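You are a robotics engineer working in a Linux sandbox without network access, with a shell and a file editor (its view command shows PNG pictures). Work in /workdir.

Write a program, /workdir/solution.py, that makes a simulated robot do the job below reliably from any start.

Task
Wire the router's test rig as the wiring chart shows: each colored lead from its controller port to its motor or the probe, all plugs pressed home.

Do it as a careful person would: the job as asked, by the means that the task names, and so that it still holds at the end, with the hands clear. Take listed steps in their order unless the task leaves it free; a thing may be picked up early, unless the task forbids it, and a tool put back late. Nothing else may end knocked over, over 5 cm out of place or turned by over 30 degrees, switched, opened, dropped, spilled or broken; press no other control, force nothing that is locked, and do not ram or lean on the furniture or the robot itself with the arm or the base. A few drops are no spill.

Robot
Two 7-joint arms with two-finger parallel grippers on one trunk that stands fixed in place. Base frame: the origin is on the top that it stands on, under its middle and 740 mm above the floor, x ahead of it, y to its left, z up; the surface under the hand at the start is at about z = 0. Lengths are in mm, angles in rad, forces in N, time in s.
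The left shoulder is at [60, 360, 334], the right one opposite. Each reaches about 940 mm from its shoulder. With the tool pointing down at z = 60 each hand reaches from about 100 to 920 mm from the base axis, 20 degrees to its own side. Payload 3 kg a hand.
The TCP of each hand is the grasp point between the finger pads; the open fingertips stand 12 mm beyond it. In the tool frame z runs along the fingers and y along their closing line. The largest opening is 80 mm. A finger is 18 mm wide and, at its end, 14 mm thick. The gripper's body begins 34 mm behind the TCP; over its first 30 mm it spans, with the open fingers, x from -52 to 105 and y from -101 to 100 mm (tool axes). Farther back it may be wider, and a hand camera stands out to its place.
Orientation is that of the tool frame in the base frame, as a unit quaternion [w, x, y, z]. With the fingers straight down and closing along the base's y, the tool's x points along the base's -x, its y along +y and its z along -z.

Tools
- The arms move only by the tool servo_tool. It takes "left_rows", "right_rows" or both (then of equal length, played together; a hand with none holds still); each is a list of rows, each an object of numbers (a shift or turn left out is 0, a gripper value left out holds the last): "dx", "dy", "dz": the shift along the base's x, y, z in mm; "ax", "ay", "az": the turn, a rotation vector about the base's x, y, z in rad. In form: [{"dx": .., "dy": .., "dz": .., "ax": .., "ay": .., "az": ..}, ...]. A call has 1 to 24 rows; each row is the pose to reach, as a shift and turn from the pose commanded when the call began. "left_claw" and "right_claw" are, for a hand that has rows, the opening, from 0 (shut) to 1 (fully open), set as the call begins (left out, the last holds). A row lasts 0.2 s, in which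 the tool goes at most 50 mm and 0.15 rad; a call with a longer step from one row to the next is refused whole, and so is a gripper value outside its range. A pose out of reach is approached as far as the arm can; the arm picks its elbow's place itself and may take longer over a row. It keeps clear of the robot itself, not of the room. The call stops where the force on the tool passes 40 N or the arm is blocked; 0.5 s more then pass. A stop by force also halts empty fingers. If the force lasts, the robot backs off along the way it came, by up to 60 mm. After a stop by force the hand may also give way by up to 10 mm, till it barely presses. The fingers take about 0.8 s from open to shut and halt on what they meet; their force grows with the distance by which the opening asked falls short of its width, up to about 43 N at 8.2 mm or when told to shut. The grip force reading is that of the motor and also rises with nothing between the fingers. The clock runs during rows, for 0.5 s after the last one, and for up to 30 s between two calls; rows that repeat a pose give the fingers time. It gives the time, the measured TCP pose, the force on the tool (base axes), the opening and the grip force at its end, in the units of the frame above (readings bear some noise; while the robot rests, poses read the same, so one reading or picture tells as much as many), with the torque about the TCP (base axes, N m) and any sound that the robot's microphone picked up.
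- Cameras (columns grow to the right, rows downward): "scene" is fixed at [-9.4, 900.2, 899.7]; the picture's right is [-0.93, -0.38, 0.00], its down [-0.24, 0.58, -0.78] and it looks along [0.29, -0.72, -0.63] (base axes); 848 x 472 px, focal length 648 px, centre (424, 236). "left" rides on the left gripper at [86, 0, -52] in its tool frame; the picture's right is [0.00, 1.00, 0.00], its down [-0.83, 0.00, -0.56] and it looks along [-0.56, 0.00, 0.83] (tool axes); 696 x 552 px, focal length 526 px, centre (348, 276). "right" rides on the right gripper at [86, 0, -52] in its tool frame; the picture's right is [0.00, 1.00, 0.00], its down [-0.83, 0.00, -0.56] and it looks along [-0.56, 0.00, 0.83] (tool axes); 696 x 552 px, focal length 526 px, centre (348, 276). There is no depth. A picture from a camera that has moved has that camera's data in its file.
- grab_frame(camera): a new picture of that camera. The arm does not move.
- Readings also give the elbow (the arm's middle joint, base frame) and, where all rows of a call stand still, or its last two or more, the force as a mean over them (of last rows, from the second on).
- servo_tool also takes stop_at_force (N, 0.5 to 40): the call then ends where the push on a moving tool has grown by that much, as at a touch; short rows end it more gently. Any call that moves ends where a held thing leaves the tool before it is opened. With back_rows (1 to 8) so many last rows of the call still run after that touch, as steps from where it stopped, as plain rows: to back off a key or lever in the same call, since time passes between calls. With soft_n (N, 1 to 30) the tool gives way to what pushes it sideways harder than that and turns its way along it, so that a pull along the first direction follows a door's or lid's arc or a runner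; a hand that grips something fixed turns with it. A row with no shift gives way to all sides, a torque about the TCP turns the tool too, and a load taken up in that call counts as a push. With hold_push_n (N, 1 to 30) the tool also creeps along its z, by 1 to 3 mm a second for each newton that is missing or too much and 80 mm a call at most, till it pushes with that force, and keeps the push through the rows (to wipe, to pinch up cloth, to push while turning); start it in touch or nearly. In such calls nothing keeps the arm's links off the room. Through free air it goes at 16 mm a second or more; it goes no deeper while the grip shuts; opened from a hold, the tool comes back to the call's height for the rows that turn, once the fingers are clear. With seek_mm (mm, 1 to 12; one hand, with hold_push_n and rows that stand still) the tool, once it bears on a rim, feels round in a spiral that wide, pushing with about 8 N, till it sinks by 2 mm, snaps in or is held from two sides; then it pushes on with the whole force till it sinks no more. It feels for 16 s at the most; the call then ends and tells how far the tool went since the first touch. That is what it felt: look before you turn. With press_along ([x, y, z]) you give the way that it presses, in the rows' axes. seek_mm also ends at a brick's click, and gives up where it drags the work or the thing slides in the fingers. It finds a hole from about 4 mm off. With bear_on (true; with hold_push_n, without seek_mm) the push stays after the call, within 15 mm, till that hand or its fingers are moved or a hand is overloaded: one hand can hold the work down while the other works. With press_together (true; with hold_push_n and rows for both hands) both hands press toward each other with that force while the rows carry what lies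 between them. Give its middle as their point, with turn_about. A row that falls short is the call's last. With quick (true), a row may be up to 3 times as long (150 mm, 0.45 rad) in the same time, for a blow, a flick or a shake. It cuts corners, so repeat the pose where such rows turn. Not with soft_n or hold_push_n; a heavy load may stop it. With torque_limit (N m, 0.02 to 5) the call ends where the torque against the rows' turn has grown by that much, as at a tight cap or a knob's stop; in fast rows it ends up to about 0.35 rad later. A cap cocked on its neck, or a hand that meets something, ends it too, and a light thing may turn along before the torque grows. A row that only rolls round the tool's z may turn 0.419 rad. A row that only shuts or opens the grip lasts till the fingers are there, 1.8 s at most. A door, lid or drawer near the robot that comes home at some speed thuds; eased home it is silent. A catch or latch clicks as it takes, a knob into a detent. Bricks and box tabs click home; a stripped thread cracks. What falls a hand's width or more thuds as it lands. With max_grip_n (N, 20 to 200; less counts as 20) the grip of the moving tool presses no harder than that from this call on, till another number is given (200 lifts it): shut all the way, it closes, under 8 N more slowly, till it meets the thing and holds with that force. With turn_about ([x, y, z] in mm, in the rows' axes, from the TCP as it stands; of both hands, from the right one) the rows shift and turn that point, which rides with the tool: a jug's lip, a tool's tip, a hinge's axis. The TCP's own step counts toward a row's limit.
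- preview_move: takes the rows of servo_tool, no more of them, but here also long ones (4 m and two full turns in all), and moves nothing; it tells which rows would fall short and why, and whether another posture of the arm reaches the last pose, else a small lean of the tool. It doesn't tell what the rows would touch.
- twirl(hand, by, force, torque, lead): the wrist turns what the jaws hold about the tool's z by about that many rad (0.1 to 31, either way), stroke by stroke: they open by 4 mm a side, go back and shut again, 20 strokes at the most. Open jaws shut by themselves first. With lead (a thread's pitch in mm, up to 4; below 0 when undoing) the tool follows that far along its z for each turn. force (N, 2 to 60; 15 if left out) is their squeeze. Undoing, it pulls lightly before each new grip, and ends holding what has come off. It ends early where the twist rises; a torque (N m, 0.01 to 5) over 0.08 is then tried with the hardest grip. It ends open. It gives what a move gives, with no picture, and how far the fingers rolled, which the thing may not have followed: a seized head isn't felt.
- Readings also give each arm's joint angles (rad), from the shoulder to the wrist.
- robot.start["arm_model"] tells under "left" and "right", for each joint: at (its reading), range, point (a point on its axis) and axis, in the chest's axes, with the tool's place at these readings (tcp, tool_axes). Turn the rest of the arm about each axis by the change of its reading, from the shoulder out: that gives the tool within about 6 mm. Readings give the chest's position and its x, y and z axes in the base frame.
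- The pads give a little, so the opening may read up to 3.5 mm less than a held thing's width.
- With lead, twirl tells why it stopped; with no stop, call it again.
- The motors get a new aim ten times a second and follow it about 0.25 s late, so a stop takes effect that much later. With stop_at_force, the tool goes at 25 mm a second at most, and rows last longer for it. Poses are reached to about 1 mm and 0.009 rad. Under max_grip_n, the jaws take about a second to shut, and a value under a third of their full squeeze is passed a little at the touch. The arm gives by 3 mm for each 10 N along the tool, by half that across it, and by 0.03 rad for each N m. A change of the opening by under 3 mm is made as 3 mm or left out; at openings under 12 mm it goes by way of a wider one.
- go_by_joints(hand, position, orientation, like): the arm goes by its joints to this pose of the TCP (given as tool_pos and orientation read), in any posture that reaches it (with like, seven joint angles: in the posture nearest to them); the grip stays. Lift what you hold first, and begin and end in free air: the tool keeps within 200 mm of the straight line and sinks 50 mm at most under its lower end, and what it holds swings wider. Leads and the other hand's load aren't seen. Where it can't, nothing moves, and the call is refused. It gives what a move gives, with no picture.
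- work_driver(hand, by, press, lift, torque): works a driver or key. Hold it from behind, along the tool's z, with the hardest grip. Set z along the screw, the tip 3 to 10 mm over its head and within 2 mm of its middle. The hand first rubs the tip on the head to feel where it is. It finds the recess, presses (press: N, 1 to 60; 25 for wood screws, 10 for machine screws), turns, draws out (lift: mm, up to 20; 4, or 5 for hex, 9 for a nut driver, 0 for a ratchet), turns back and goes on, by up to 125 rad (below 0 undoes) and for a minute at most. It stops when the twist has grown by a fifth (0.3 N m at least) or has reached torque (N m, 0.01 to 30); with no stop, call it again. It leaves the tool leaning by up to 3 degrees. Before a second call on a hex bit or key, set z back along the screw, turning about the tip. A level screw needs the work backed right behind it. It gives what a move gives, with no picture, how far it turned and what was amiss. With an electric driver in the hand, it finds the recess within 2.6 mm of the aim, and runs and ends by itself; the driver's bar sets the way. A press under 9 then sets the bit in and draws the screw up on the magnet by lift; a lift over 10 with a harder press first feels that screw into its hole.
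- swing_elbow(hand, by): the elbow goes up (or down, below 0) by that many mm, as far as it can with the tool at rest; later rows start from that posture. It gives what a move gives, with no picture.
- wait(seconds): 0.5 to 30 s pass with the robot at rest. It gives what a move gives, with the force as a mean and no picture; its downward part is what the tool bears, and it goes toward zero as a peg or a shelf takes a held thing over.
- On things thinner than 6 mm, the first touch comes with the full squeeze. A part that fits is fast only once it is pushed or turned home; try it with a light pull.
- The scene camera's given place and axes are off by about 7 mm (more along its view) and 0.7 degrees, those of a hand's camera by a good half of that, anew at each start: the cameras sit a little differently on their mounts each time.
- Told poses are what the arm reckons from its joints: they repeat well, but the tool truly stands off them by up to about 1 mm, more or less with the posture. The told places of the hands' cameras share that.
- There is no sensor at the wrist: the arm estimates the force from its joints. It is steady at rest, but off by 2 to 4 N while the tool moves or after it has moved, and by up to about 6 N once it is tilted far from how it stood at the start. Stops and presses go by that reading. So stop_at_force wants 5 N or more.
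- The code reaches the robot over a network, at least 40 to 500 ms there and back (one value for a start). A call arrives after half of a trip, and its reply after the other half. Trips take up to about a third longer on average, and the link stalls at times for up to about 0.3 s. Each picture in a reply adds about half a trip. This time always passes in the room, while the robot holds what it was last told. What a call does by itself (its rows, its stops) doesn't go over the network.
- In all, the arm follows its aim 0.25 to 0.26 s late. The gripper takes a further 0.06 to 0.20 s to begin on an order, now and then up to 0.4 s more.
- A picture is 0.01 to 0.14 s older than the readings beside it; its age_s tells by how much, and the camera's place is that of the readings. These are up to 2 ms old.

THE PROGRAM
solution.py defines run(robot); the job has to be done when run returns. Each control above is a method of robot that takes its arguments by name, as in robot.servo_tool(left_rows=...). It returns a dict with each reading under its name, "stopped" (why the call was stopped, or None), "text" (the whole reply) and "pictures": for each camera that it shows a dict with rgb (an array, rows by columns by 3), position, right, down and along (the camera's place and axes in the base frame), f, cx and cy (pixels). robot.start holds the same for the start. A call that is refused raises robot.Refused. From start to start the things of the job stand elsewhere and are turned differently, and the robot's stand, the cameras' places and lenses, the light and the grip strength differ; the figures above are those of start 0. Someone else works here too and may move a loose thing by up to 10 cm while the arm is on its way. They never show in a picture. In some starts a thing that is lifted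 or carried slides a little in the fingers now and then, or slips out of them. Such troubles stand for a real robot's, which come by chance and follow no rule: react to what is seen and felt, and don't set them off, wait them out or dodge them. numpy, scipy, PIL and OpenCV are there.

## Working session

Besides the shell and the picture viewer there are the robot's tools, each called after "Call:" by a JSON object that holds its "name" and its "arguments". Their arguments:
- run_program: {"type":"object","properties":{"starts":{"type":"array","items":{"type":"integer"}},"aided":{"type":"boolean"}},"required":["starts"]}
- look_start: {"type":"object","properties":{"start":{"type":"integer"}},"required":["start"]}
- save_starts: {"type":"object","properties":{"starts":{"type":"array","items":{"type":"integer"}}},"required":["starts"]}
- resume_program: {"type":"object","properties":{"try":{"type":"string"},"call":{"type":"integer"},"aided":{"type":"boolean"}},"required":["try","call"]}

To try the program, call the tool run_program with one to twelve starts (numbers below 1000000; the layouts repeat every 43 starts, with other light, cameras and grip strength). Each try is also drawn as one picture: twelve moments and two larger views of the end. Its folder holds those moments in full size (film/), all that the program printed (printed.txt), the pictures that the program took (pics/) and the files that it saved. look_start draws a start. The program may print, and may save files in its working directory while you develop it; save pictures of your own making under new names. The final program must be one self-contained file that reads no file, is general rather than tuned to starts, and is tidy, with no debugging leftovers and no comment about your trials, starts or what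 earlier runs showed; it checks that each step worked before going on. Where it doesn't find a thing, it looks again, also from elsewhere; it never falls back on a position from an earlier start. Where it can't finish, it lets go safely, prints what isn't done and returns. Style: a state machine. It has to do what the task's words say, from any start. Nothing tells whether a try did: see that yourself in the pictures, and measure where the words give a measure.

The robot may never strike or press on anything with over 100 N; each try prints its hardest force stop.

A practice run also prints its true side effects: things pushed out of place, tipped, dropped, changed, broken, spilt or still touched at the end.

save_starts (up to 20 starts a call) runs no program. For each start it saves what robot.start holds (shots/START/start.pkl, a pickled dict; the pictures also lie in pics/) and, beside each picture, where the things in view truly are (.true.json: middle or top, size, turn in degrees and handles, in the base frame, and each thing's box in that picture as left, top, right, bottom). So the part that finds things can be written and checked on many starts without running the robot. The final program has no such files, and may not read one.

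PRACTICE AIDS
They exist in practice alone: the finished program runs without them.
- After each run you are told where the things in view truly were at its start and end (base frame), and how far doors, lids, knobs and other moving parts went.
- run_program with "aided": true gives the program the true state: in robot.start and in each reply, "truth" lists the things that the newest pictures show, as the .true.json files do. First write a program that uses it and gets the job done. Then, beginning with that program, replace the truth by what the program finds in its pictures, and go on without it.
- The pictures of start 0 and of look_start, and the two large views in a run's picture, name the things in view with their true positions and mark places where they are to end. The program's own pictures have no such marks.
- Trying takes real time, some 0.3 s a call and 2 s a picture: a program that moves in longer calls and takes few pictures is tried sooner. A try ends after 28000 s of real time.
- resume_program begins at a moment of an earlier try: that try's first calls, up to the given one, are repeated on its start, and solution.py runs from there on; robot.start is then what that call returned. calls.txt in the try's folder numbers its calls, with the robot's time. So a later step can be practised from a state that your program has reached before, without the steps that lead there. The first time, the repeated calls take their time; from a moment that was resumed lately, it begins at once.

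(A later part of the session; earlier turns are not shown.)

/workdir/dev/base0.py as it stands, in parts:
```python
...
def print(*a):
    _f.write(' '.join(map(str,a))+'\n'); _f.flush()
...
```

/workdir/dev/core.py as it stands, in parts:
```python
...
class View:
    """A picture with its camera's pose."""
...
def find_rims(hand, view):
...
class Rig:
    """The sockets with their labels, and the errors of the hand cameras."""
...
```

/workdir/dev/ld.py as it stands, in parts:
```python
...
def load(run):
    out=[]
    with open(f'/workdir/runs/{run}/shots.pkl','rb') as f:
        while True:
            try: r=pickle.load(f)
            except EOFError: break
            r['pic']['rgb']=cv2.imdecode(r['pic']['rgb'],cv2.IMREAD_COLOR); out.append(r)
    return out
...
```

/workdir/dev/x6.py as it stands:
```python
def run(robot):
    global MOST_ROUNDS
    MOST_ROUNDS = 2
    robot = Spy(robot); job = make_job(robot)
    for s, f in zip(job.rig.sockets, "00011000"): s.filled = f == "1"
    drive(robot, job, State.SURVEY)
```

View /workdir/runs/039_start57/film.png

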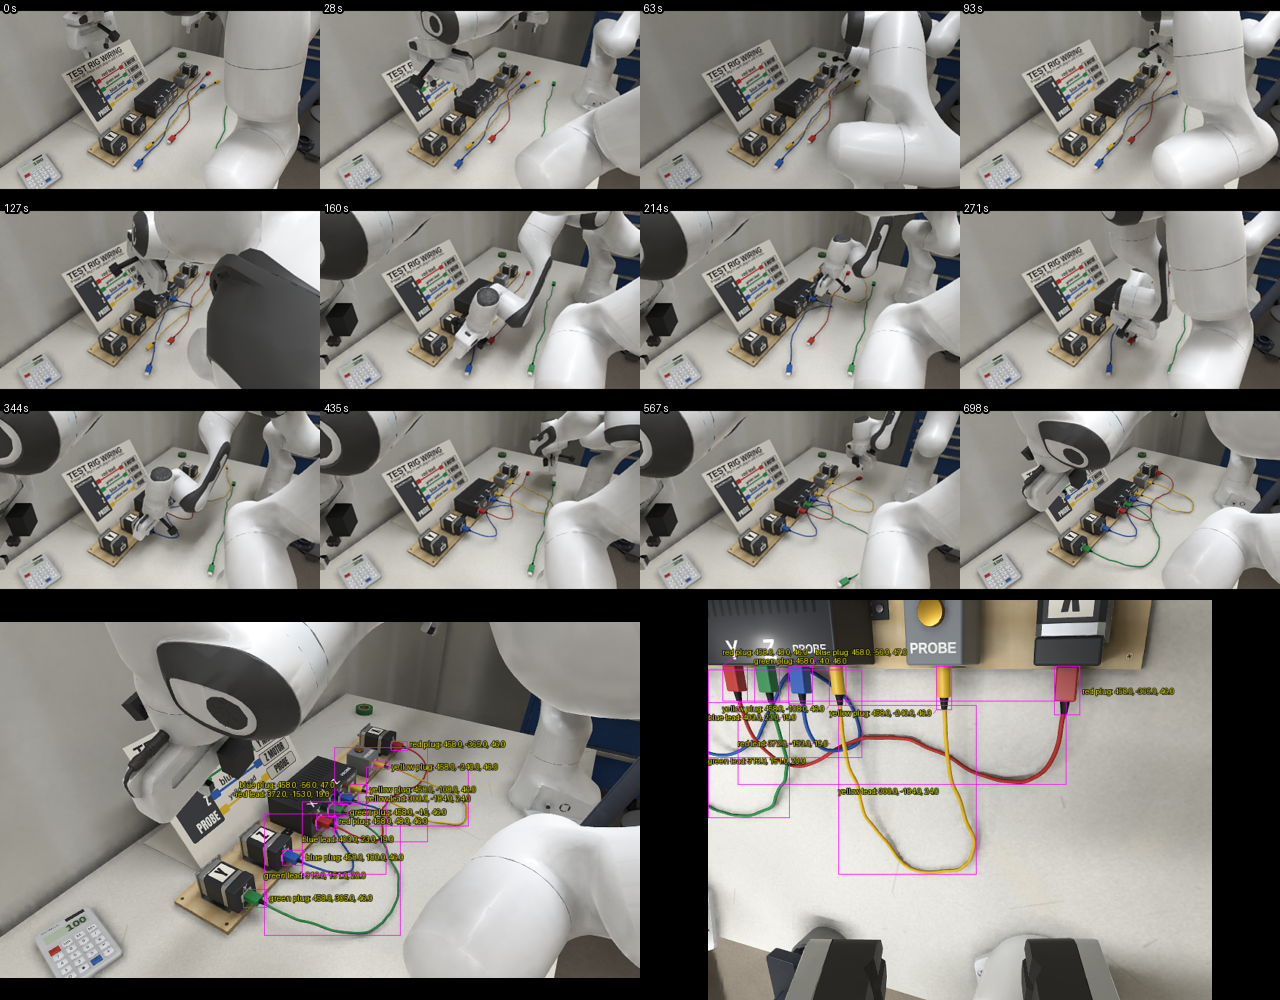

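Call:
{"name": "run_program", "arguments": {"starts": [71,73,74,75,80,81,82,83,85,86,88,90]}}

```text
start 71: the program ran to its end; ended at 717 s after 445 calls; force stops 0; side effects: none; picture: runs/040_start71/film.png
truly, at the start (base frame, mm): green lead middle [201.0, -30.0, 3.0]; green plug middle [181.0, 277.0, 8.0], turned 4.0 degrees; green plug middle [222.0, -338.0, 8.0], turned -176.0 degrees; yellow lead middle [270.0, 83.0, 3.0]; yellow plug middle [254.0, 390.0, 7.0], turned 3.0 degrees; yellow plug middle [287.0, -224.0, 7.0], turned -177.0 degrees; red lead middle [414.0, -113.0, 3.0]; red plug middle [422.0, 195.0, 8.0], turned -1.0 degrees; red plug middle [406.0, -421.0, 8.0], turned 179.0 degrees; blue lead middle [387.0, -20.0, 3.0]; blue plug middle [406.0, 288.0, 8.0], turned -3.0 degrees; blue plug middle [369.0, -327.0, 8.0], turned 177.0 degrees; wiring chart middle [723.0, -3.0, 133.0], turned -87.0 degrees
truly, at the end (base frame, mm): green lead middle [314.0, 145.0, 22.0]; green plug middle [458.0, 305.0, 46.0], turned -90.0 degrees; green plug middle [457.0, -5.0, 47.0], turned -88.0 degrees; yellow lead middle [302.0, -155.0, 20.0]; yellow plug middle [457.0, -108.0, 46.0], turned -90.0 degrees; yellow plug middle [458.0, -240.0, 46.0], turned -90.0 degrees; red lead middle [339.0, -157.0, 18.0]; red plug middle [458.0, 48.0, 46.0], turned -89.0 degrees; red plug middle [458.0, -365.0, 46.0], turned -90.0 degrees; blue lead middle [309.0, 66.0, 19.0]; blue plug middle [458.0, 180.0, 46.0], turned -91.0 degrees; blue plug middle [458.0, -56.0, 46.0], turned -90.0 degrees

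start 73: the program ran to its end; ended at 720 s after 486 calls; force stops 0; side effects: rig yellow lead is still touched; picture: runs/040_start73/film.png
truly, at the start (base frame, mm): green lead middle [234.0, -51.0, 4.0]; green plug middle [254.0, 255.0, 8.0], turned -2.0 degrees; green plug middle [214.0, -358.0, 8.0], turned 176.0 degrees; yellow lead middle [246.0, 62.0, 3.0]; yellow plug middle [200.0, 360.0, 7.0], turned -2.0 degrees; yellow plug middle [296.0, -236.0, 7.0], turned -172.0 degrees; red lead middle [357.0, -80.0, 3.0]; red plug middle [323.0, 225.0, 8.0], turned 6.0 degrees; red plug middle [390.0, -386.0, 8.0], turned -174.0 degrees; blue lead middle [371.0, -20.0, 4.0]; blue plug middle [419.0, 281.0, 8.0], turned -9.0 degrees; blue plug middle [325.0, -319.0, 8.0], turned -179.0 degrees; wiring chart middle [713.0, 43.0, 133.0], turned -89.0 degrees
truly, at the end (base frame, mm): green lead middle [313.0, 254.0, 22.0]; green plug middle [458.0, 405.0, 46.0], turned -89.0 degrees; green plug middle [458.0, 96.0, 46.0], turned -90.0 degrees; yellow lead middle [318.0, -178.0, 30.0]; yellow plug middle [232.0, 39.0, 8.0], turned 8.0 degrees; yellow plug middle [457.0, -140.0, 46.0], turned -89.0 degrees; red lead middle [338.0, -57.0, 19.0]; red plug middle [458.0, 148.0, 46.0], turned -89.0 degrees; red plug middle [458.0, -265.0, 46.0], turned -91.0 degrees; blue lead middle [310.0, 170.0, 17.0]; blue plug middle [458.0, 280.0, 46.0], turned -90.0 degrees; blue plug middle [458.0, 44.0, 46.0], turned -89.0 degrees
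Not done: the yellow plug may not be home in the probe.
Not done: the yellow lead is not plugged into the controller's PROBE port.

start 74: the program ran to its end; ended at 740 s after 460 calls; force stops 0; side effects: none; picture: runs/040_start74/film.png
truly, at the start (base frame, mm): green lead middle [213.0, 0.0, 3.0]; green plug middle [184.0, 307.0, 8.0], turned 5.0 degrees; green plug middle [242.0, -306.0, 8.0], turned -175.0 degrees; yellow lead middle [328.0, -16.0, 3.0]; yellow plug middle [310.0, 290.0, 7.0], turned -4.0 degrees; yellow plug middle [373.0, -320.0, 7.0], turned -171.0 degrees; red lead middle [303.0, -128.0, 4.0]; red plug middle [359.0, 142.0, 8.0], turned -43.0 degrees; red plug middle [371.0, -422.0, 8.0], turned -169.0 degrees; blue lead middle [445.0, 108.0, 3.0]; blue plug middle [462.0, 415.0, 8.0], turned -3.0 degrees; blue plug middle [428.0, -200.0, 8.0], turned 177.0 degrees; wiring chart middle [718.0, -37.0, 133.0], turned -90.0 degrees; insulating tape middle [690.0, -610.0, 10.0], turned -90.0 degrees
truly, at the end (base frame, mm): green lead middle [313.0, 148.0, 21.0]; green plug middle [458.0, 305.0, 46.0], turned -90.0 degrees; green plug middle [458.0, -4.0, 46.0], turned -90.0 degrees; yellow lead middle [304.0, -171.0, 18.0]; yellow plug middle [458.0, -108.0, 46.0], turned -90.0 degrees; yellow plug middle [458.0, -240.0, 46.0], turned -90.0 degrees; red lead middle [337.0, -157.0, 21.0]; red plug middle [458.0, 48.0, 46.0], turned -88.0 degrees; red plug middle [458.0, -365.0, 45.0], turned -90.0 degrees; blue lead middle [311.0, 67.0, 17.0]; blue plug middle [458.0, 180.0, 46.0], turned -90.0 degrees; blue plug middle [458.0, -56.0, 46.0], turned -89.0 degrees

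start 75: the program ran to its end; ended at 662 s after 363 calls; force stops 0; side effects: none; picture: runs/040_start75/film.png
truly, at the start (base frame, mm): green lead middle [288.0, -173.0, 3.0]; green plug middle [231.0, 130.0, 8.0], turned 11.0 degrees; green plug middle [345.0, -475.0, 8.0], turned -169.0 degrees; yellow lead middle [337.0, -64.0, 3.0]; yellow plug middle [328.0, 244.0, 7.0], turned 2.0 degrees; yellow plug middle [346.0, -372.0, 7.0], turned -178.0 degrees; red lead middle [450.0, -47.0, 3.0]; red plug middle [460.0, 261.0, 8.0], turned -2.0 degrees; red plug middle [441.0, -354.0, 8.0], turned 178.0 degrees; blue lead middle [405.0, -4.0, 3.0]; blue plug middle [417.0, 304.0, 8.0], turned -2.0 degrees; blue plug middle [395.0, -312.0, 8.0], turned 178.0 degrees; wiring chart middle [720.0, 19.0, 133.0], turned -92.0 degrees
truly, at the end (base frame, mm): green lead middle [313.0, 150.0, 20.0]; green plug middle [458.0, 305.0, 46.0], turned -90.0 degrees; green plug middle [458.0, -4.0, 45.0], turned -90.0 degrees; yellow lead middle [306.0, -152.0, 20.0]; yellow plug middle [458.0, -108.0, 46.0], turned -90.0 degrees; yellow plug middle [458.0, -240.0, 46.0], turned -90.0 degrees; red lead middle [339.0, -157.0, 18.0]; red plug middle [458.0, 48.0, 45.0], turned -90.0 degrees; red plug middle [458.0, -365.0, 46.0], turned -90.0 degrees; blue lead middle [308.0, 65.0, 19.0]; blue plug middle [458.0, 180.0, 46.0], turned -90.0 degrees; blue plug middle [458.0, -56.0, 46.0], turned -89.0 degrees

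start 80: the program ran to its end; ended at 1255 s after 784 calls; force stops 0; side effects: none; picture: runs/040_start80/film.png
truly, at the start (base frame, mm): green lead middle [275.0, -184.0, 3.0]; green plug middle [249.0, 123.0, 8.0], turned 5.0 degrees; green plug middle [301.0, -491.0, 8.0], turned -175.0 degrees; yellow lead middle [398.0, -109.0, 3.0]; yellow plug middle [427.0, 197.0, 7.0], turned -6.0 degrees; yellow plug middle [367.0, -414.0, 7.0], turned 174.0 degrees; red lead middle [453.0, 58.0, 3.0]; red plug middle [453.0, 366.0, 8.0], turned 0.0 degrees; red plug middle [455.0, -250.0, 8.0], turned -180.0 degrees; blue lead middle [385.0, 91.0, 3.0]; blue plug middle [391.0, 399.0, 8.0], turned -1.0 degrees; blue plug middle [369.0, -217.0, 8.0], turned 172.0 degrees; wiring chart middle [724.0, -12.0, 133.0], turned -91.0 degrees
truly, at the end (base frame, mm): green lead middle [314.0, 149.0, 21.0]; green plug middle [458.0, 305.0, 46.0], turned -90.0 degrees; green plug middle [458.0, -4.0, 46.0], turned -90.0 degrees; yellow lead middle [393.0, -166.0, 22.0]; yellow plug middle [458.0, -108.0, 46.0], turned -92.0 degrees; yellow plug middle [457.0, -241.0, 47.0], turned -92.0 degrees; red lead middle [391.0, -148.0, 17.0]; red plug middle [458.0, 48.0, 46.0], turned -90.0 degrees; red plug middle [458.0, -365.0, 46.0], turned -91.0 degrees; blue lead middle [309.0, 62.0, 20.0]; blue plug middle [458.0, 180.0, 45.0], turned -90.0 degrees; blue plug middle [458.0, -56.0, 46.0], turned -90.0 degrees

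start 81: the program ran to its end; ended at 737 s after 481 calls; force stops 0; side effects: none; picture: runs/040_start81/film.png
truly, at the start (base frame, mm): green lead middle [237.0, -72.0, 3.0]; green plug middle [232.0, -380.0, 8.0], turned 179.0 degrees; yellow lead middle [300.0, -18.0, 3.0]; yellow plug middle [320.0, -325.0, 7.0], turned -176.0 degrees; red lead middle [446.0, -207.0, 3.0]; red plug middle [455.0, 101.0, 8.0], turned -2.0 degrees; red plug middle [438.0, -515.0, 8.0], turned 178.0 degrees; blue lead middle [366.0, -35.0, 3.0]; blue plug middle [336.0, 272.0, 8.0], turned 6.0 degrees; blue plug middle [397.0, -341.0, 8.0], turned -174.0 degrees; wiring chart middle [729.0, -78.0, 133.0], turned -89.0 degrees
truly, at the end (base frame, mm): green lead middle [313.0, 101.0, 21.0]; green plug middle [458.0, 255.0, 46.0], turned -90.0 degrees; green plug middle [458.0, -54.0, 46.0], turned -91.0 degrees; yellow lead middle [308.0, -186.0, 20.0]; yellow plug middle [456.0, -156.0, 46.0], turned -94.0 degrees; yellow plug middle [458.0, -290.0, 46.0], turned -90.0 degrees; red lead middle [338.0, -207.0, 19.0]; red plug middle [458.0, -2.0, 46.0], turned -90.0 degrees; red plug middle [458.0, -415.0, 46.0], turned -90.0 degrees; blue lead middle [309.0, 15.0, 19.0]; blue plug middle [458.0, 130.0, 47.0], turned -90.0 degrees; blue plug middle [458.0, -106.0, 46.0], turned -90.0 degrees

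start 82: the program ran to its end; ended at 616 s after 386 calls; force stops 0; side effects: none; picture: runs/040_start82/film.png
truly, at the start (base frame, mm): green lead middle [200.0, -60.0, 3.0]; green plug middle [164.0, 245.0, 8.0], turned 7.0 degrees; green plug middle [237.0, -366.0, 8.0], turned -173.0 degrees; yellow lead middle [289.0, -7.0, 3.0]; yellow plug middle [255.0, 300.0, 7.0], turned 6.0 degrees; yellow plug middle [323.0, -312.0, 7.0], turned -174.0 degrees; red lead middle [358.0, -95.0, 3.0]; red plug middle [326.0, 211.0, 8.0], turned 6.0 degrees; red plug middle [391.0, -401.0, 8.0], turned -174.0 degrees; blue lead middle [372.0, 66.0, 3.0]; blue plug middle [334.0, 371.0, 8.0], turned 7.0 degrees; blue plug middle [412.0, -240.0, 8.0], turned -173.0 degrees; wiring chart middle [735.0, -40.0, 133.0], turned -90.0 degrees; calculator middle [680.0, 530.0, 10.0], turned -102.0 degrees
truly, at the end (base frame, mm): green lead middle [312.0, 147.0, 22.0]; green plug middle [458.0, 305.0, 46.0], turned -90.0 degrees; green plug middle [458.0, -4.0, 46.0], turned -90.0 degrees; yellow lead middle [304.0, -154.0, 20.0]; yellow plug middle [458.0, -108.0, 46.0], turned -90.0 degrees; yellow plug middle [458.0, -240.0, 46.0], turned -90.0 degrees; red lead middle [338.0, -157.0, 20.0]; red plug middle [458.0, 48.0, 46.0], turned -89.0 degrees; red plug middle [458.0, -365.0, 46.0], turned -91.0 degrees; blue lead middle [309.0, 66.0, 17.0]; blue plug middle [458.0, 180.0, 46.0], turned -90.0 degrees; blue plug middle [458.0, -56.0, 46.0], turned -89.0 degrees

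start 83: the program ran to its end; ended at 521 s after 334 calls; force stops 0; side effects: none; picture: runs/040_start83/film.png
truly, at the start (base frame, mm): green lead middle [260.0, 53.0, 4.0]; green plug middle [255.0, 360.0, 8.0], turned 0.0 degrees; green plug middle [259.0, -254.0, 8.0], turned -179.0 degrees; yellow lead middle [245.0, -18.0, 3.0]; yellow plug middle [304.0, 284.0, 7.0], turned -5.0 degrees; yellow plug middle [205.0, -322.0, 7.0], turned 178.0 degrees; red lead middle [347.0, -161.0, 3.0]; red plug middle [361.0, 147.0, 8.0], turned -4.0 degrees; red plug middle [338.0, -469.0, 8.0], turned 178.0 degrees; blue lead middle [361.0, 2.0, 3.0]; blue plug middle [345.0, 309.0, 8.0], turned 3.0 degrees; blue plug middle [375.0, -306.0, 8.0], turned -179.0 degrees; wiring chart middle [719.0, -74.0, 133.0], turned -91.0 degrees
truly, at the end (base frame, mm): green lead middle [315.0, 142.0, 21.0]; green plug middle [458.0, 305.0, 46.0], turned -90.0 degrees; green plug middle [458.0, -4.0, 46.0], turned -90.0 degrees; yellow lead middle [330.0, -105.0, 25.0]; yellow plug middle [458.0, -108.0, 46.0], turned -91.0 degrees; yellow plug middle [457.0, -240.0, 47.0], turned -90.0 degrees; red lead middle [338.0, -157.0, 20.0]; red plug middle [458.0, 47.0, 47.0], turned -89.0 degrees; red plug middle [458.0, -365.0, 46.0], turned -91.0 degrees; blue lead middle [312.0, 63.0, 17.0]; blue plug middle [458.0, 180.0, 46.0], turned -90.0 degrees; blue plug middle [458.0, -56.0, 46.0], turned -90.0 degrees

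start 85: the program ran to its end; ended at 675 s after 407 calls; force stops 0; side effects: none; picture: runs/040_start85/film.png
truly, at the start (base frame, mm): green lead middle [251.0, 83.0, 3.0]; green plug middle [216.0, -223.0, 8.0], turned 174.0 degrees; yellow lead middle [400.0, -83.0, 3.0]; yellow plug middle [442.0, 220.0, 7.0], turned -3.0 degrees; yellow plug middle [368.0, -389.0, 7.0], turned 170.0 degrees; red lead middle [446.0, -170.0, 3.0]; red plug middle [460.0, 137.0, 8.0], turned -2.0 degrees; red plug middle [438.0, -476.0, 8.0], turned -174.0 degrees; blue lead middle [411.0, -70.0, 5.0]; blue plug middle [385.0, 230.0, 8.0], turned -8.0 degrees; blue plug middle [452.0, -374.0, 8.0], turned -178.0 degrees; wiring chart middle [714.0, 14.0, 133.0], turned -91.0 degrees
truly, at the end (base frame, mm): green lead middle [313.0, 155.0, 21.0]; green plug middle [458.0, 305.0, 46.0], turned -90.0 degrees; green plug middle [458.0, -4.0, 46.0], turned -91.0 degrees; yellow lead middle [392.0, -155.0, 22.0]; yellow plug middle [457.0, -107.0, 47.0], turned -92.0 degrees; yellow plug middle [457.0, -240.0, 47.0], turned -90.0 degrees; red lead middle [384.0, -154.0, 16.0]; red plug middle [458.0, 48.0, 46.0], turned -90.0 degrees; red plug middle [458.0, -365.0, 46.0], turned -90.0 degrees; blue lead middle [309.0, 56.0, 22.0]; blue plug middle [458.0, 180.0, 46.0], turned -90.0 degrees; blue plug middle [458.0, -56.0, 45.0], turned -89.0 degrees

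start 86: the program ran to its end; ended at 666 s after 458 calls; force stops 0; side effects: none; picture: runs/040_start86/film.png
truly, at the start (base frame, mm): green lead middle [246.0, -100.0, 3.0]; green plug middle [225.0, 205.0, 8.0], turned 5.0 degrees; green plug middle [282.0, -405.0, 8.0], turned -174.0 degrees; yellow lead middle [260.0, -52.0, 4.0]; yellow plug middle [249.0, 248.0, 7.0], turned 14.0 degrees; red lead middle [407.0, -161.0, 4.0]; red plug middle [332.0, 123.0, 8.0], turned -3.0 degrees; red plug middle [441.0, -448.0, 8.0], turned 163.0 degrees; blue lead middle [415.0, -55.0, 3.0]; blue plug middle [454.0, 250.0, 8.0], turned -6.0 degrees; blue plug middle [387.0, -359.0, 8.0], turned -176.0 degrees; wiring chart middle [718.0, -137.0, 133.0], turned -88.0 degrees
truly, at the end (base frame, mm): green lead middle [314.0, 142.0, 21.0]; green plug middle [458.0, 305.0, 46.0], turned -90.0 degrees; green plug middle [458.0, -4.0, 46.0], turned -89.0 degrees; yellow lead middle [333.0, -104.0, 22.0]; yellow plug middle [458.0, -108.0, 46.0], turned -91.0 degrees; yellow plug middle [458.0, -240.0, 46.0], turned -90.0 degrees; red lead middle [338.0, -157.0, 18.0]; red plug middle [458.0, 48.0, 46.0], turned -90.0 degrees; red plug middle [458.0, -365.0, 46.0], turned -90.0 degrees; blue lead middle [310.0, 69.0, 17.0]; blue plug middle [458.0, 180.0, 46.0], turned -91.0 degrees; blue plug middle [458.0, -56.0, 46.0], turned -90.0 degrees

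start 88: the program ran to its end; ended at 543 s after 342 calls; force stops 0; side effects: none; picture: runs/040_start88/film.png
truly, at the start (base frame, mm): green lead middle [226.0, -105.0, 3.0]; green plug middle [238.0, -413.0, 8.0], turned -178.0 degrees; yellow lead middle [315.0, 52.0, 3.0]; yellow plug middle [347.0, 358.0, 7.0], turned -6.0 degrees; yellow plug middle [284.0, -254.0, 7.0], turned 174.0 degrees; red lead middle [342.0, -158.0, 3.0]; red plug middle [355.0, 150.0, 8.0], turned -2.0 degrees; red plug middle [331.0, -466.0, 8.0], turned 178.0 degrees; blue lead middle [451.0, 35.0, 3.0]; blue plug middle [468.0, 342.0, 8.0], turned -3.0 degrees; blue plug middle [435.0, -273.0, 8.0], turned 177.0 degrees; wiring chart middle [725.0, -82.0, 133.0], turned -92.0 degrees; calculator middle [680.0, 480.0, 10.0], turned -102.0 degrees
truly, at the end (base frame, mm): green lead middle [312.0, 101.0, 22.0]; green plug middle [458.0, 255.0, 46.0], turned -90.0 degrees; green plug middle [456.0, -54.0, 47.0], turned -91.0 degrees; yellow lead middle [311.0, -186.0, 20.0]; yellow plug middle [458.0, -158.0, 46.0], turned -90.0 degrees; yellow plug middle [458.0, -290.0, 46.0], turned -90.0 degrees; red lead middle [338.0, -205.0, 20.0]; red plug middle [458.0, -3.0, 46.0], turned -89.0 degrees; red plug middle [458.0, -415.0, 46.0], turned -90.0 degrees; blue lead middle [311.0, 24.0, 18.0]; blue plug middle [458.0, 130.0, 46.0], turned -90.0 degrees; blue plug middle [458.0, -106.0, 46.0], turned -90.0 degrees

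start 90: the program ran to its end; ended at 737 s after 427 calls; force stops 0; side effects: none; picture: runs/040_start90/film.png
truly, at the start (base frame, mm): green plug middle [247.0, 252.0, 8.0], turned -4.0 degrees; yellow lead middle [393.0, -39.0, 3.0]; yellow plug middle [354.0, 264.0, 7.0], turned 7.0 degrees; yellow plug middle [443.0, -341.0, 7.0], turned -172.0 degrees; red lead middle [419.0, -109.0, 4.0]; red plug middle [412.0, 194.0, 8.0], turned -7.0 degrees; blue lead middle [430.0, 19.0, 4.0]; blue plug middle [458.0, 324.0, 8.0], turned -6.0 degrees; blue plug middle [387.0, -284.0, 8.0], turned 174.0 degrees; wiring chart middle [719.0, -30.0, 133.0], turned -93.0 degrees; calculator middle [680.0, 530.0, 10.0], turned -102.0 degrees
truly, at the end (base frame, mm): green lead middle [313.0, 152.0, 21.0]; green plug middle [458.0, 305.0, 46.0], turned -90.0 degrees; green plug middle [458.0, -4.0, 46.0], turned -90.0 degrees; yellow lead middle [306.0, -147.0, 18.0]; yellow plug middle [458.0, -108.0, 46.0], turned -90.0 degrees; yellow plug middle [458.0, -240.0, 46.0], turned -90.0 degrees; red lead middle [338.0, -161.0, 24.0]; red plug middle [458.0, 48.0, 46.0], turned -89.0 degrees; red plug middle [458.0, -365.0, 46.0], turned -90.0 degrees; blue lead middle [310.0, 76.0, 16.0]; blue plug middle [458.0, 180.0, 46.0], turned -90.0 degrees; blue plug middle [458.0, -56.0, 45.0], turned -90.0 degrees
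```

View /workdir/runs/040_start73/film.png

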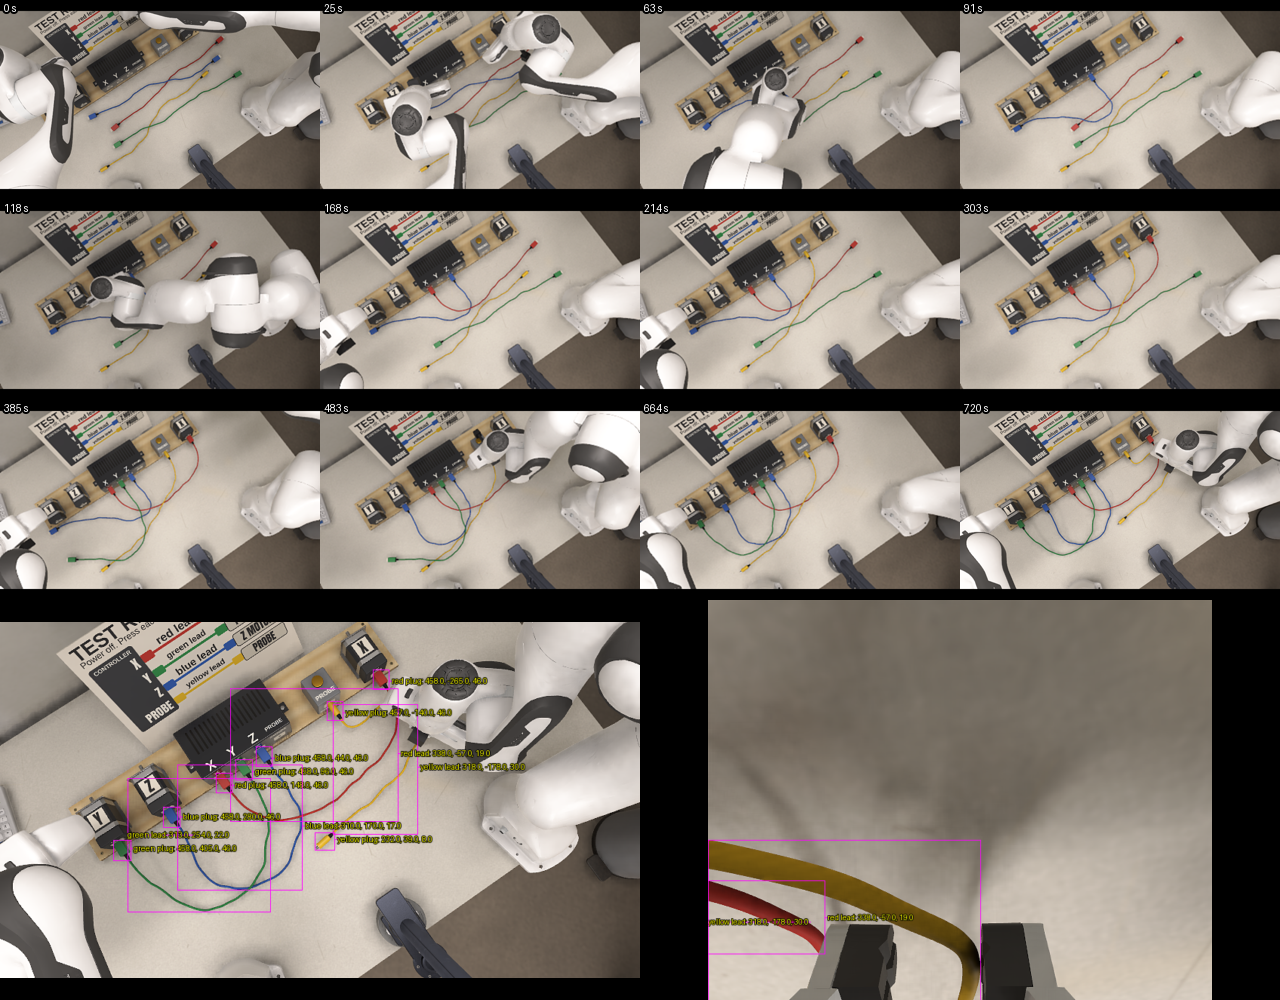

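```bash
cd /workdir/runs/040_start73; ls; ls pics | wc -l; ls pics | tail -30; wc -l calls.txt; tail -130 calls.txt | cut -c1-170
```

```text
calls.txt
film
film.png
pics
printed.txt
solution.py
162
409_right.json
409_right.png
419_left.json
419_left.png
420_right.json
420_right.png
428_left.json
428_left.png
446_left.json
446_left.png
447_right.json
447_right.png
449_left.json
449_left.png
450_right.json
450_right.png
453_left.json
453_left.png
454_right.json
454_right.png
461_left.json
461_left.png
470_left.json
470_left.png
481_left.json
481_left.png
482_right.json
482_right.png
492_right.json
492_right.png
486 calls.txt
357 553.1 s servo_tool
358 554.9 s servo_tool
359 555.9 s servo_tool
360 557.6 s servo_tool
361 564.0 s servo_tool
362 566.0 s servo_tool
363 566.7 s servo_tool
364 566.8 s grab_frame
365 567.7 s servo_tool
366 568.9 s servo_tool
367 578.9 s servo_tool
368 580.0 s servo_tool
369 581.2 s servo_tool
370 581.2 s preview_move
371 584.6 s servo_tool
372 584.7 s preview_move
373 587.5 s servo_tool
374 587.5 s grab_frame
375 587.6 s grab_frame
376 590.5 s servo_tool
377 592.2 s preview_move
378 592.2 s preview_move
379 592.3 s preview_move
380 597.0 s servo_tool
381 598.0 s servo_tool
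382 598.1 s grab_frame
383 599.1 s servo_tool
384 601.7 s servo_tool
385 604.0 s servo_tool
386 605.1 s servo_tool
387 606.3 s servo_tool
388 607.8 s preview_move
389 607.9 s preview_move
390 610.5 s servo_tool
391 611.4 s servo_tool
392 613.1 s servo_tool
393 614.1 s servo_tool
394 615.3 s servo_tool
395 615.3 s preview_move
396 620.0 s servo_tool
397 621.8 s servo_tool
398 621.8 s preview_move
399 624.6 s servo_tool
400 624.6 s grab_frame
401 624.7 s grab_frame
402 627.5 s servo_tool
403 627.5 s grab_frame
404 627.6 s grab_frame
405 630.9 s servo_tool
406 631.0 s grab_frame
407 631.1 s grab_frame
408 634.3 s servo_tool
409 636.2 s servo_tool
410 637.2 s preview_move
411 637.3 s preview_move
412 637.4 s preview_move
413 640.5 s servo_tool
414 640.5 s grab_frame
415 641.6 s servo_tool
416 644.4 s servo_tool
417 646.2 s servo_tool
418 647.1 s servo_tool
419 648.5 s servo_tool
420 648.5 s preview_move
421 651.5 s servo_tool
422 652.5 s servo_tool
423 652.5 s grab_frame
424 653.5 s servo_tool
425 654.7 s servo_tool
426 658.6 s servo_tool
427 660.0 s servo_tool
428 661.2 s servo_tool
429 661.2 s preview_move
430 664.2 s servo_tool
431 664.3 s preview_move
432 667.0 s servo_tool
433 667.1 s grab_frame
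434 667.2 s grab_frame
435 669.9 s servo_tool
436 670.8 s preview_move
437 670.8 s preview_move
438 670.9 s preview_move
439 672.9 s preview_move
440 672.9 s preview_move
441 673.0 s preview_move
442 677.7 s servo_tool
443 679.5 s servo_tool
444 679.6 s grab_frame
445 680.8 s servo_tool
446 683.8 s servo_tool
447 685.5 s servo_tool
448 686.5 s servo_tool
449 691.1 s servo_tool
450 695.7 s servo_tool
451 700.2 s servo_tool
452 703.0 s servo_tool
453 704.6 s servo_tool
454 705.7 s servo_tool
455 706.5 s servo_tool
456 706.6 s preview_move
457 706.6 s preview_move
458 706.7 s preview_move
459 707.7 s servo_tool
460 708.4 s servo_tool
461 708.5 s preview_move
462 708.6 s preview_move
463 708.6 s preview_move
464 709.6 s servo_tool
465 710.4 s servo_tool
466 710.5 s preview_move
467 710.5 s preview_move
468 710.6 s preview_move
469 711.6 s servo_tool
470 711.6 s preview_move
471 714.4 s servo_tool
472 715.2 s servo_tool
473 715.2 s preview_move
474 715.3 s preview_move
475 715.4 s preview_move
476 716.3 s servo_tool
477 717.1 s servo_tool
478 717.2 s preview_move
479 717.2 s preview_move
480 717.3 s preview_move
481 718.3 s servo_tool
482 719.0 s servo_tool
483 719.1 s preview_move
484 719.2 s preview_move
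485 719.2 s preview_move
486 720.2 s servo_tool
```

```bash
cd /workdir/dev; cat rs.sh exp.sh devlog.py t_seat.py; ls ../runs/040_start73/pics | head -20; cat ../runs/040_start73/pics/$(ls ../runs/040_start73/pics | sed -n 7p)
```

```text
#!/bin/bash
# rs.sh RUN FILLED ROUNDS : solution.py that goes on from SURVEY
cat > /workdir/dev/x6.py <<P
def run(robot):
    global MOST_ROUNDS
    MOST_ROUNDS = $3
    robot = Spy(robot); job = make_job(robot)
    for s, f in zip(job.rig.sockets, "$2"): s.filled = f == "1"
    drive(robot, job, State.SURVEY)
P
/workdir/dev/exp.sh $1 x6.py
#!/bin/bash
# exp.sh RUN body.py : solution.py = core + logging + rig of RUN + body (defines exp(robot, job))
cd /workdir; cat dev/src/*.py > dev/core.py
python3 - "$1" <<'P' > /tmp/embed.py
import pickle,sys,numpy as np
run=sys.argv[1]; r=pickle.load(open(f'/workdir/runs/{run}/rig.pkl','rb'))
s=pickle.load(open('/workdir/shots/0/start.pkl','rb'))
print('_RIG=',repr(pickle.dumps(r))); print('_MODEL=',repr(pickle.dumps(s['arm_model'])))
print('''
def make_job(robot):
    robot.start.setdefault('arm_model', _pk.loads(_MODEL))
    job = Job(robot); rig = Rig.__new__(Rig); rig.__dict__.update(_pk.loads(_RIG))
    rig.sockets = [Socket(*s[:3], color=dict(zip(LABELS, TINTS))[s[0]]) for s in rig.sockets]; job.rig = rig; job.planner = Planner(job.arms, rig)
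    for a in job.arms: a.rig = rig
    return job
''')
P
cat dev/core.py dev/devlog.py dev/tail_log.py /tmp/embed.py dev/$2 > solution.py; python3 -m py_compile solution.py && echo built

# ---- dev logging
import pickle as _pk, time as _time, builtins as _bi
np.set_printoptions(precision=2, suppress=True, linewidth=170)
_LOG = open('log.txt', 'w'); _SHOTS = []; _T0 = _time.time()
def log(*a):
    _LOG.write(' '.join(map(str, a)) + '\n'); _LOG.flush()
class Spy:
    def __init__(s, r): s.r = r; s.start = r.start; s.Refused = r.Refused; s.n = 0; s.last = r.start; s.truth = None; s.tag = ''
    def __getattr__(s, name):
        def f(**kw):
            s.n += 1
            try: r = getattr(s.r, name)(**kw)
            except s.Refused as e:
                log('   #%d %s REFUSED %s' % (s.n, name, e)); raise
            if name == 'grab_frame':
                s.truth = r.get('truth'); c = kw['camera']
                p = dict(r['pictures'][c]); p['rgb'] = cv2.imencode('.png', np.asarray(p['rgb']))[1]
                rec = dict(n=s.n, cam=c, pic=p, truth=s.truth, tag=s.tag, state={k: v for k, v in s.last.items() if k.startswith(c + '_')})
                with open('shots.pkl', 'ab') as fh: _pk.dump(rec, fh)
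                log('   #%d pic %s' % (s.n, c))
            elif name == 'preview_move': 'fall short' in r['text'] and log('   #%d preview' % s.n, r['text'][:170])
            else:
                s.last = r
                ex = {k: v for k, v in r.items() if k not in ('t', 'chest position', 'chest axes', 'pictures', 'text', 'stopped', 'truth') and not k.startswith(('stops so', 'left_', 'right_', 'left joints', 'right joints', 'stopped in'))}
                for h in ('left', 'right'):
                    if h + '_rows' in kw or kw.get('hand') == h:
                        log('   #%d %s t=%s %s n=%d' % (s.n, name[:5], r['t'], h[0], len(kw.get(h + '_rows', []))), r[h + '_tool_pos'], 'F', r[h + '_contact_force'], 'w', r[h + '_grip_width'], 'j', np.round(r[h + '_joint angles'], 1).tolist(), {k: v for k, v in kw.items() if k in ('hold_push_n', 'seek_mm', 'stop_at_force')} or '', (r['stopped'] or '')[:110], ex or '')
            return r
        return f
from vis import *
from ld import *
import pickle,sys,glob,core
np.set_printoptions(precision=1,suppress=True,linewidth=160)
def load_rig(run):
    rig=Rig.__new__(Rig); rig.__dict__.update(pickle.load(open(f'../runs/{run}/rig.pkl','rb'))); rig.sockets=[Socket(*s[:3],color=dict(zip(LABELS,TINTS))[s[0]]) for s in rig.sockets]; return rig
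if __name__=='__main__':
  ims=[]
  for run in sorted(glob.glob('../runs/'+sys.argv[1])):
    run=run.split('/')[-1]; rig=load_rig(run); D={}; E=[]
    for r in [r for r in load(run) if r['tag']=='SURVEY' and r['truth']]:
        v=View(r['pic']).corrected(rig.mounts[r['cam']])
        for i,s in enumerate(rig.sockets):
            g=rig.seated(s)
            if not v.shows(g.body,4).all(): continue
            there=any(np.linalg.norm(np.array(t['centre'])-g.centre)<4 for t in r['truth'] if t['name'].endswith('plug'))
            f=fit_plug(v,g.moved([-3,0,0,0,0,0]),np.array([6,2,.3,.01,.02,.03]),g.place(box([12,-14,-9],[40,14,9])))
            if there: D.setdefault((i,r['cam'][0]),[]).append([*(f.centre-g.centre)[:2],f.score,color_share(v,g)])
            else: E.append((round(f.score,2),round(color_share(v,g),2),r['n'],i))
    print(run,'empty',sorted(E)[-2:])
    for k,d in sorted(D.items()): d=np.array(d); print('  ',k,len(d),'dx',d[:,0].min().round(1),d[:,0].max().round(1),'dy',d[:,1].mean().round(1),'score',d[:,2].min().round(2),'share',d[:,3].min().round(2))
000_left.json
000_left.png
000_right.json
000_right.png
000_scene.json
000_scene.png
003_left.json
003_left.png
004_right.json
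004_right.png
006_left.json
006_left.png
007_right.json
007_right.png
010_left.json
010_left.png
011_right.json
011_right.png
013_left.json
013_left.png
{"position": [293.8, 180.5, 263.3], "right": [-0.003, 1.0, 0.0004], "down": [0.7683, 0.002, 0.6402], "along": [0.6402, 0.0022, -0.7683], "f": 526.1, "cx": 348.0, "cy": 276.0, "age_s": 0.128}
```

```bash
cd /workdir/dev; cat > mkrig.py <<'EOF'
# mkrig.py RUN : rig.pkl from the pictures of a plain run
import sys,glob,json,pickle,numpy as np
from PIL import Image
from core import *
def pics(run):
    out=[]
    for f in sorted(glob.glob(f'../runs/{run}/pics/*.json')):
        if f.endswith('true.json'): continue
        n,cam=f.split('/')[-1][:-5].split('_')
        if int(n)==0: continue
        p=json.load(open(f)); p['rgb']=np.array(Image.open(f[:-4]+'png').convert('RGB')); out.append((int(n),cam,p))
    return out
if __name__=='__main__':
    run=sys.argv[1]; P=pics(run); rims=[]
    for k,(n,cam,p) in enumerate(P[:26]):
        rims+=find_rims(cam,View(p))
        if k+1 in (12,18,26) and len(rims)>12 and (rig:=Rig(rims)).complete: break
    print(k+1,rig.origin,[(s.label,s.point.round(1)) for s in rig.sockets])
    pickle.dump({k: v if k != 'sockets' else [(s.label, s.on_controller, s.point) for s in v] for k, v in rig.__dict__.items()}, open(f'../runs/{run}/rig.pkl','wb'))
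EOF
python3 mkrig.py 040_start73; ./rs.sh 040_start73 11111111 3; sed -i 's/"11111111"/"11011111"/' ../solution.py; tail -6 ../solution.py
```

```text
18 [475.10798332   0.           0.        ] [('X', array([ 474.6, -265.6,   46.1])), ('PROBE', array([ 474.8, -140.6,   46.1])), ('PROBE', array([475.1,  -8.2,  46.1])), ('Z', array([475.2,  44. ,  46.1])), ('Y', array([475.3,  96.2,  46.1])), ('X', array([475.4, 148.2,  46.1])), ('Z', array([475.7, 280.5,  46.1])), ('Y', array([476. , 405.9,  46.1]))]
built
def run(robot):
    global MOST_ROUNDS
    MOST_ROUNDS = 3
    robot = Spy(robot); job = make_job(robot)
    for s, f in zip(job.rig.sockets, "11011111"): s.filled = f == "1"
    drive(robot, job, State.SURVEY)
```

Call:
{"name": "resume_program", "arguments": {"try": "040_start73", "call": 432, "aided": true}}

```text
start 73: the program ran to its end; ended at 724 s after 54 calls; force stops 0; side effects: rig yellow lead is still touched; picture: runs/041_start73/film.png
truly, at the start (base frame, mm): green lead middle [234.0, -51.0, 4.0]; green plug middle [254.0, 255.0, 8.0], turned -2.0 degrees; green plug middle [214.0, -358.0, 8.0], turned 176.0 degrees; yellow lead middle [246.0, 62.0, 3.0]; yellow plug middle [200.0, 360.0, 7.0], turned -2.0 degrees; yellow plug middle [296.0, -236.0, 7.0], turned -172.0 degrees; red lead middle [357.0, -80.0, 3.0]; red plug middle [323.0, 225.0, 8.0], turned 6.0 degrees; red plug middle [390.0, -386.0, 8.0], turned -174.0 degrees; blue lead middle [371.0, -20.0, 4.0]; blue plug middle [419.0, 281.0, 8.0], turned -9.0 degrees; blue plug middle [325.0, -319.0, 8.0], turned -179.0 degrees; wiring chart middle [713.0, 43.0, 133.0], turned -89.0 degrees
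truly, at the end (base frame, mm): green lead middle [313.0, 254.0, 22.0]; green plug middle [458.0, 405.0, 46.0], turned -89.0 degrees; green plug middle [458.0, 96.0, 46.0], turned -90.0 degrees; yellow lead middle [319.0, -181.0, 30.0]; yellow plug middle [233.0, 35.0, 8.0], turned 8.0 degrees; yellow plug middle [457.0, -140.0, 46.0], turned -89.0 degrees; red lead middle [338.0, -57.0, 19.0]; red plug middle [458.0, 148.0, 46.0], turned -89.0 degrees; red plug middle [458.0, -265.0, 46.0], turned -91.0 degrees; blue lead middle [310.0, 170.0, 17.0]; blue plug middle [458.0, 280.0, 46.0], turned -90.0 degrees; blue plug middle [458.0, 44.0, 46.0], turned -89.0 degrees
Not done: the yellow lead is not plugged into the controller's PROBE port.
 yCx | t=723.5 real 1250
```

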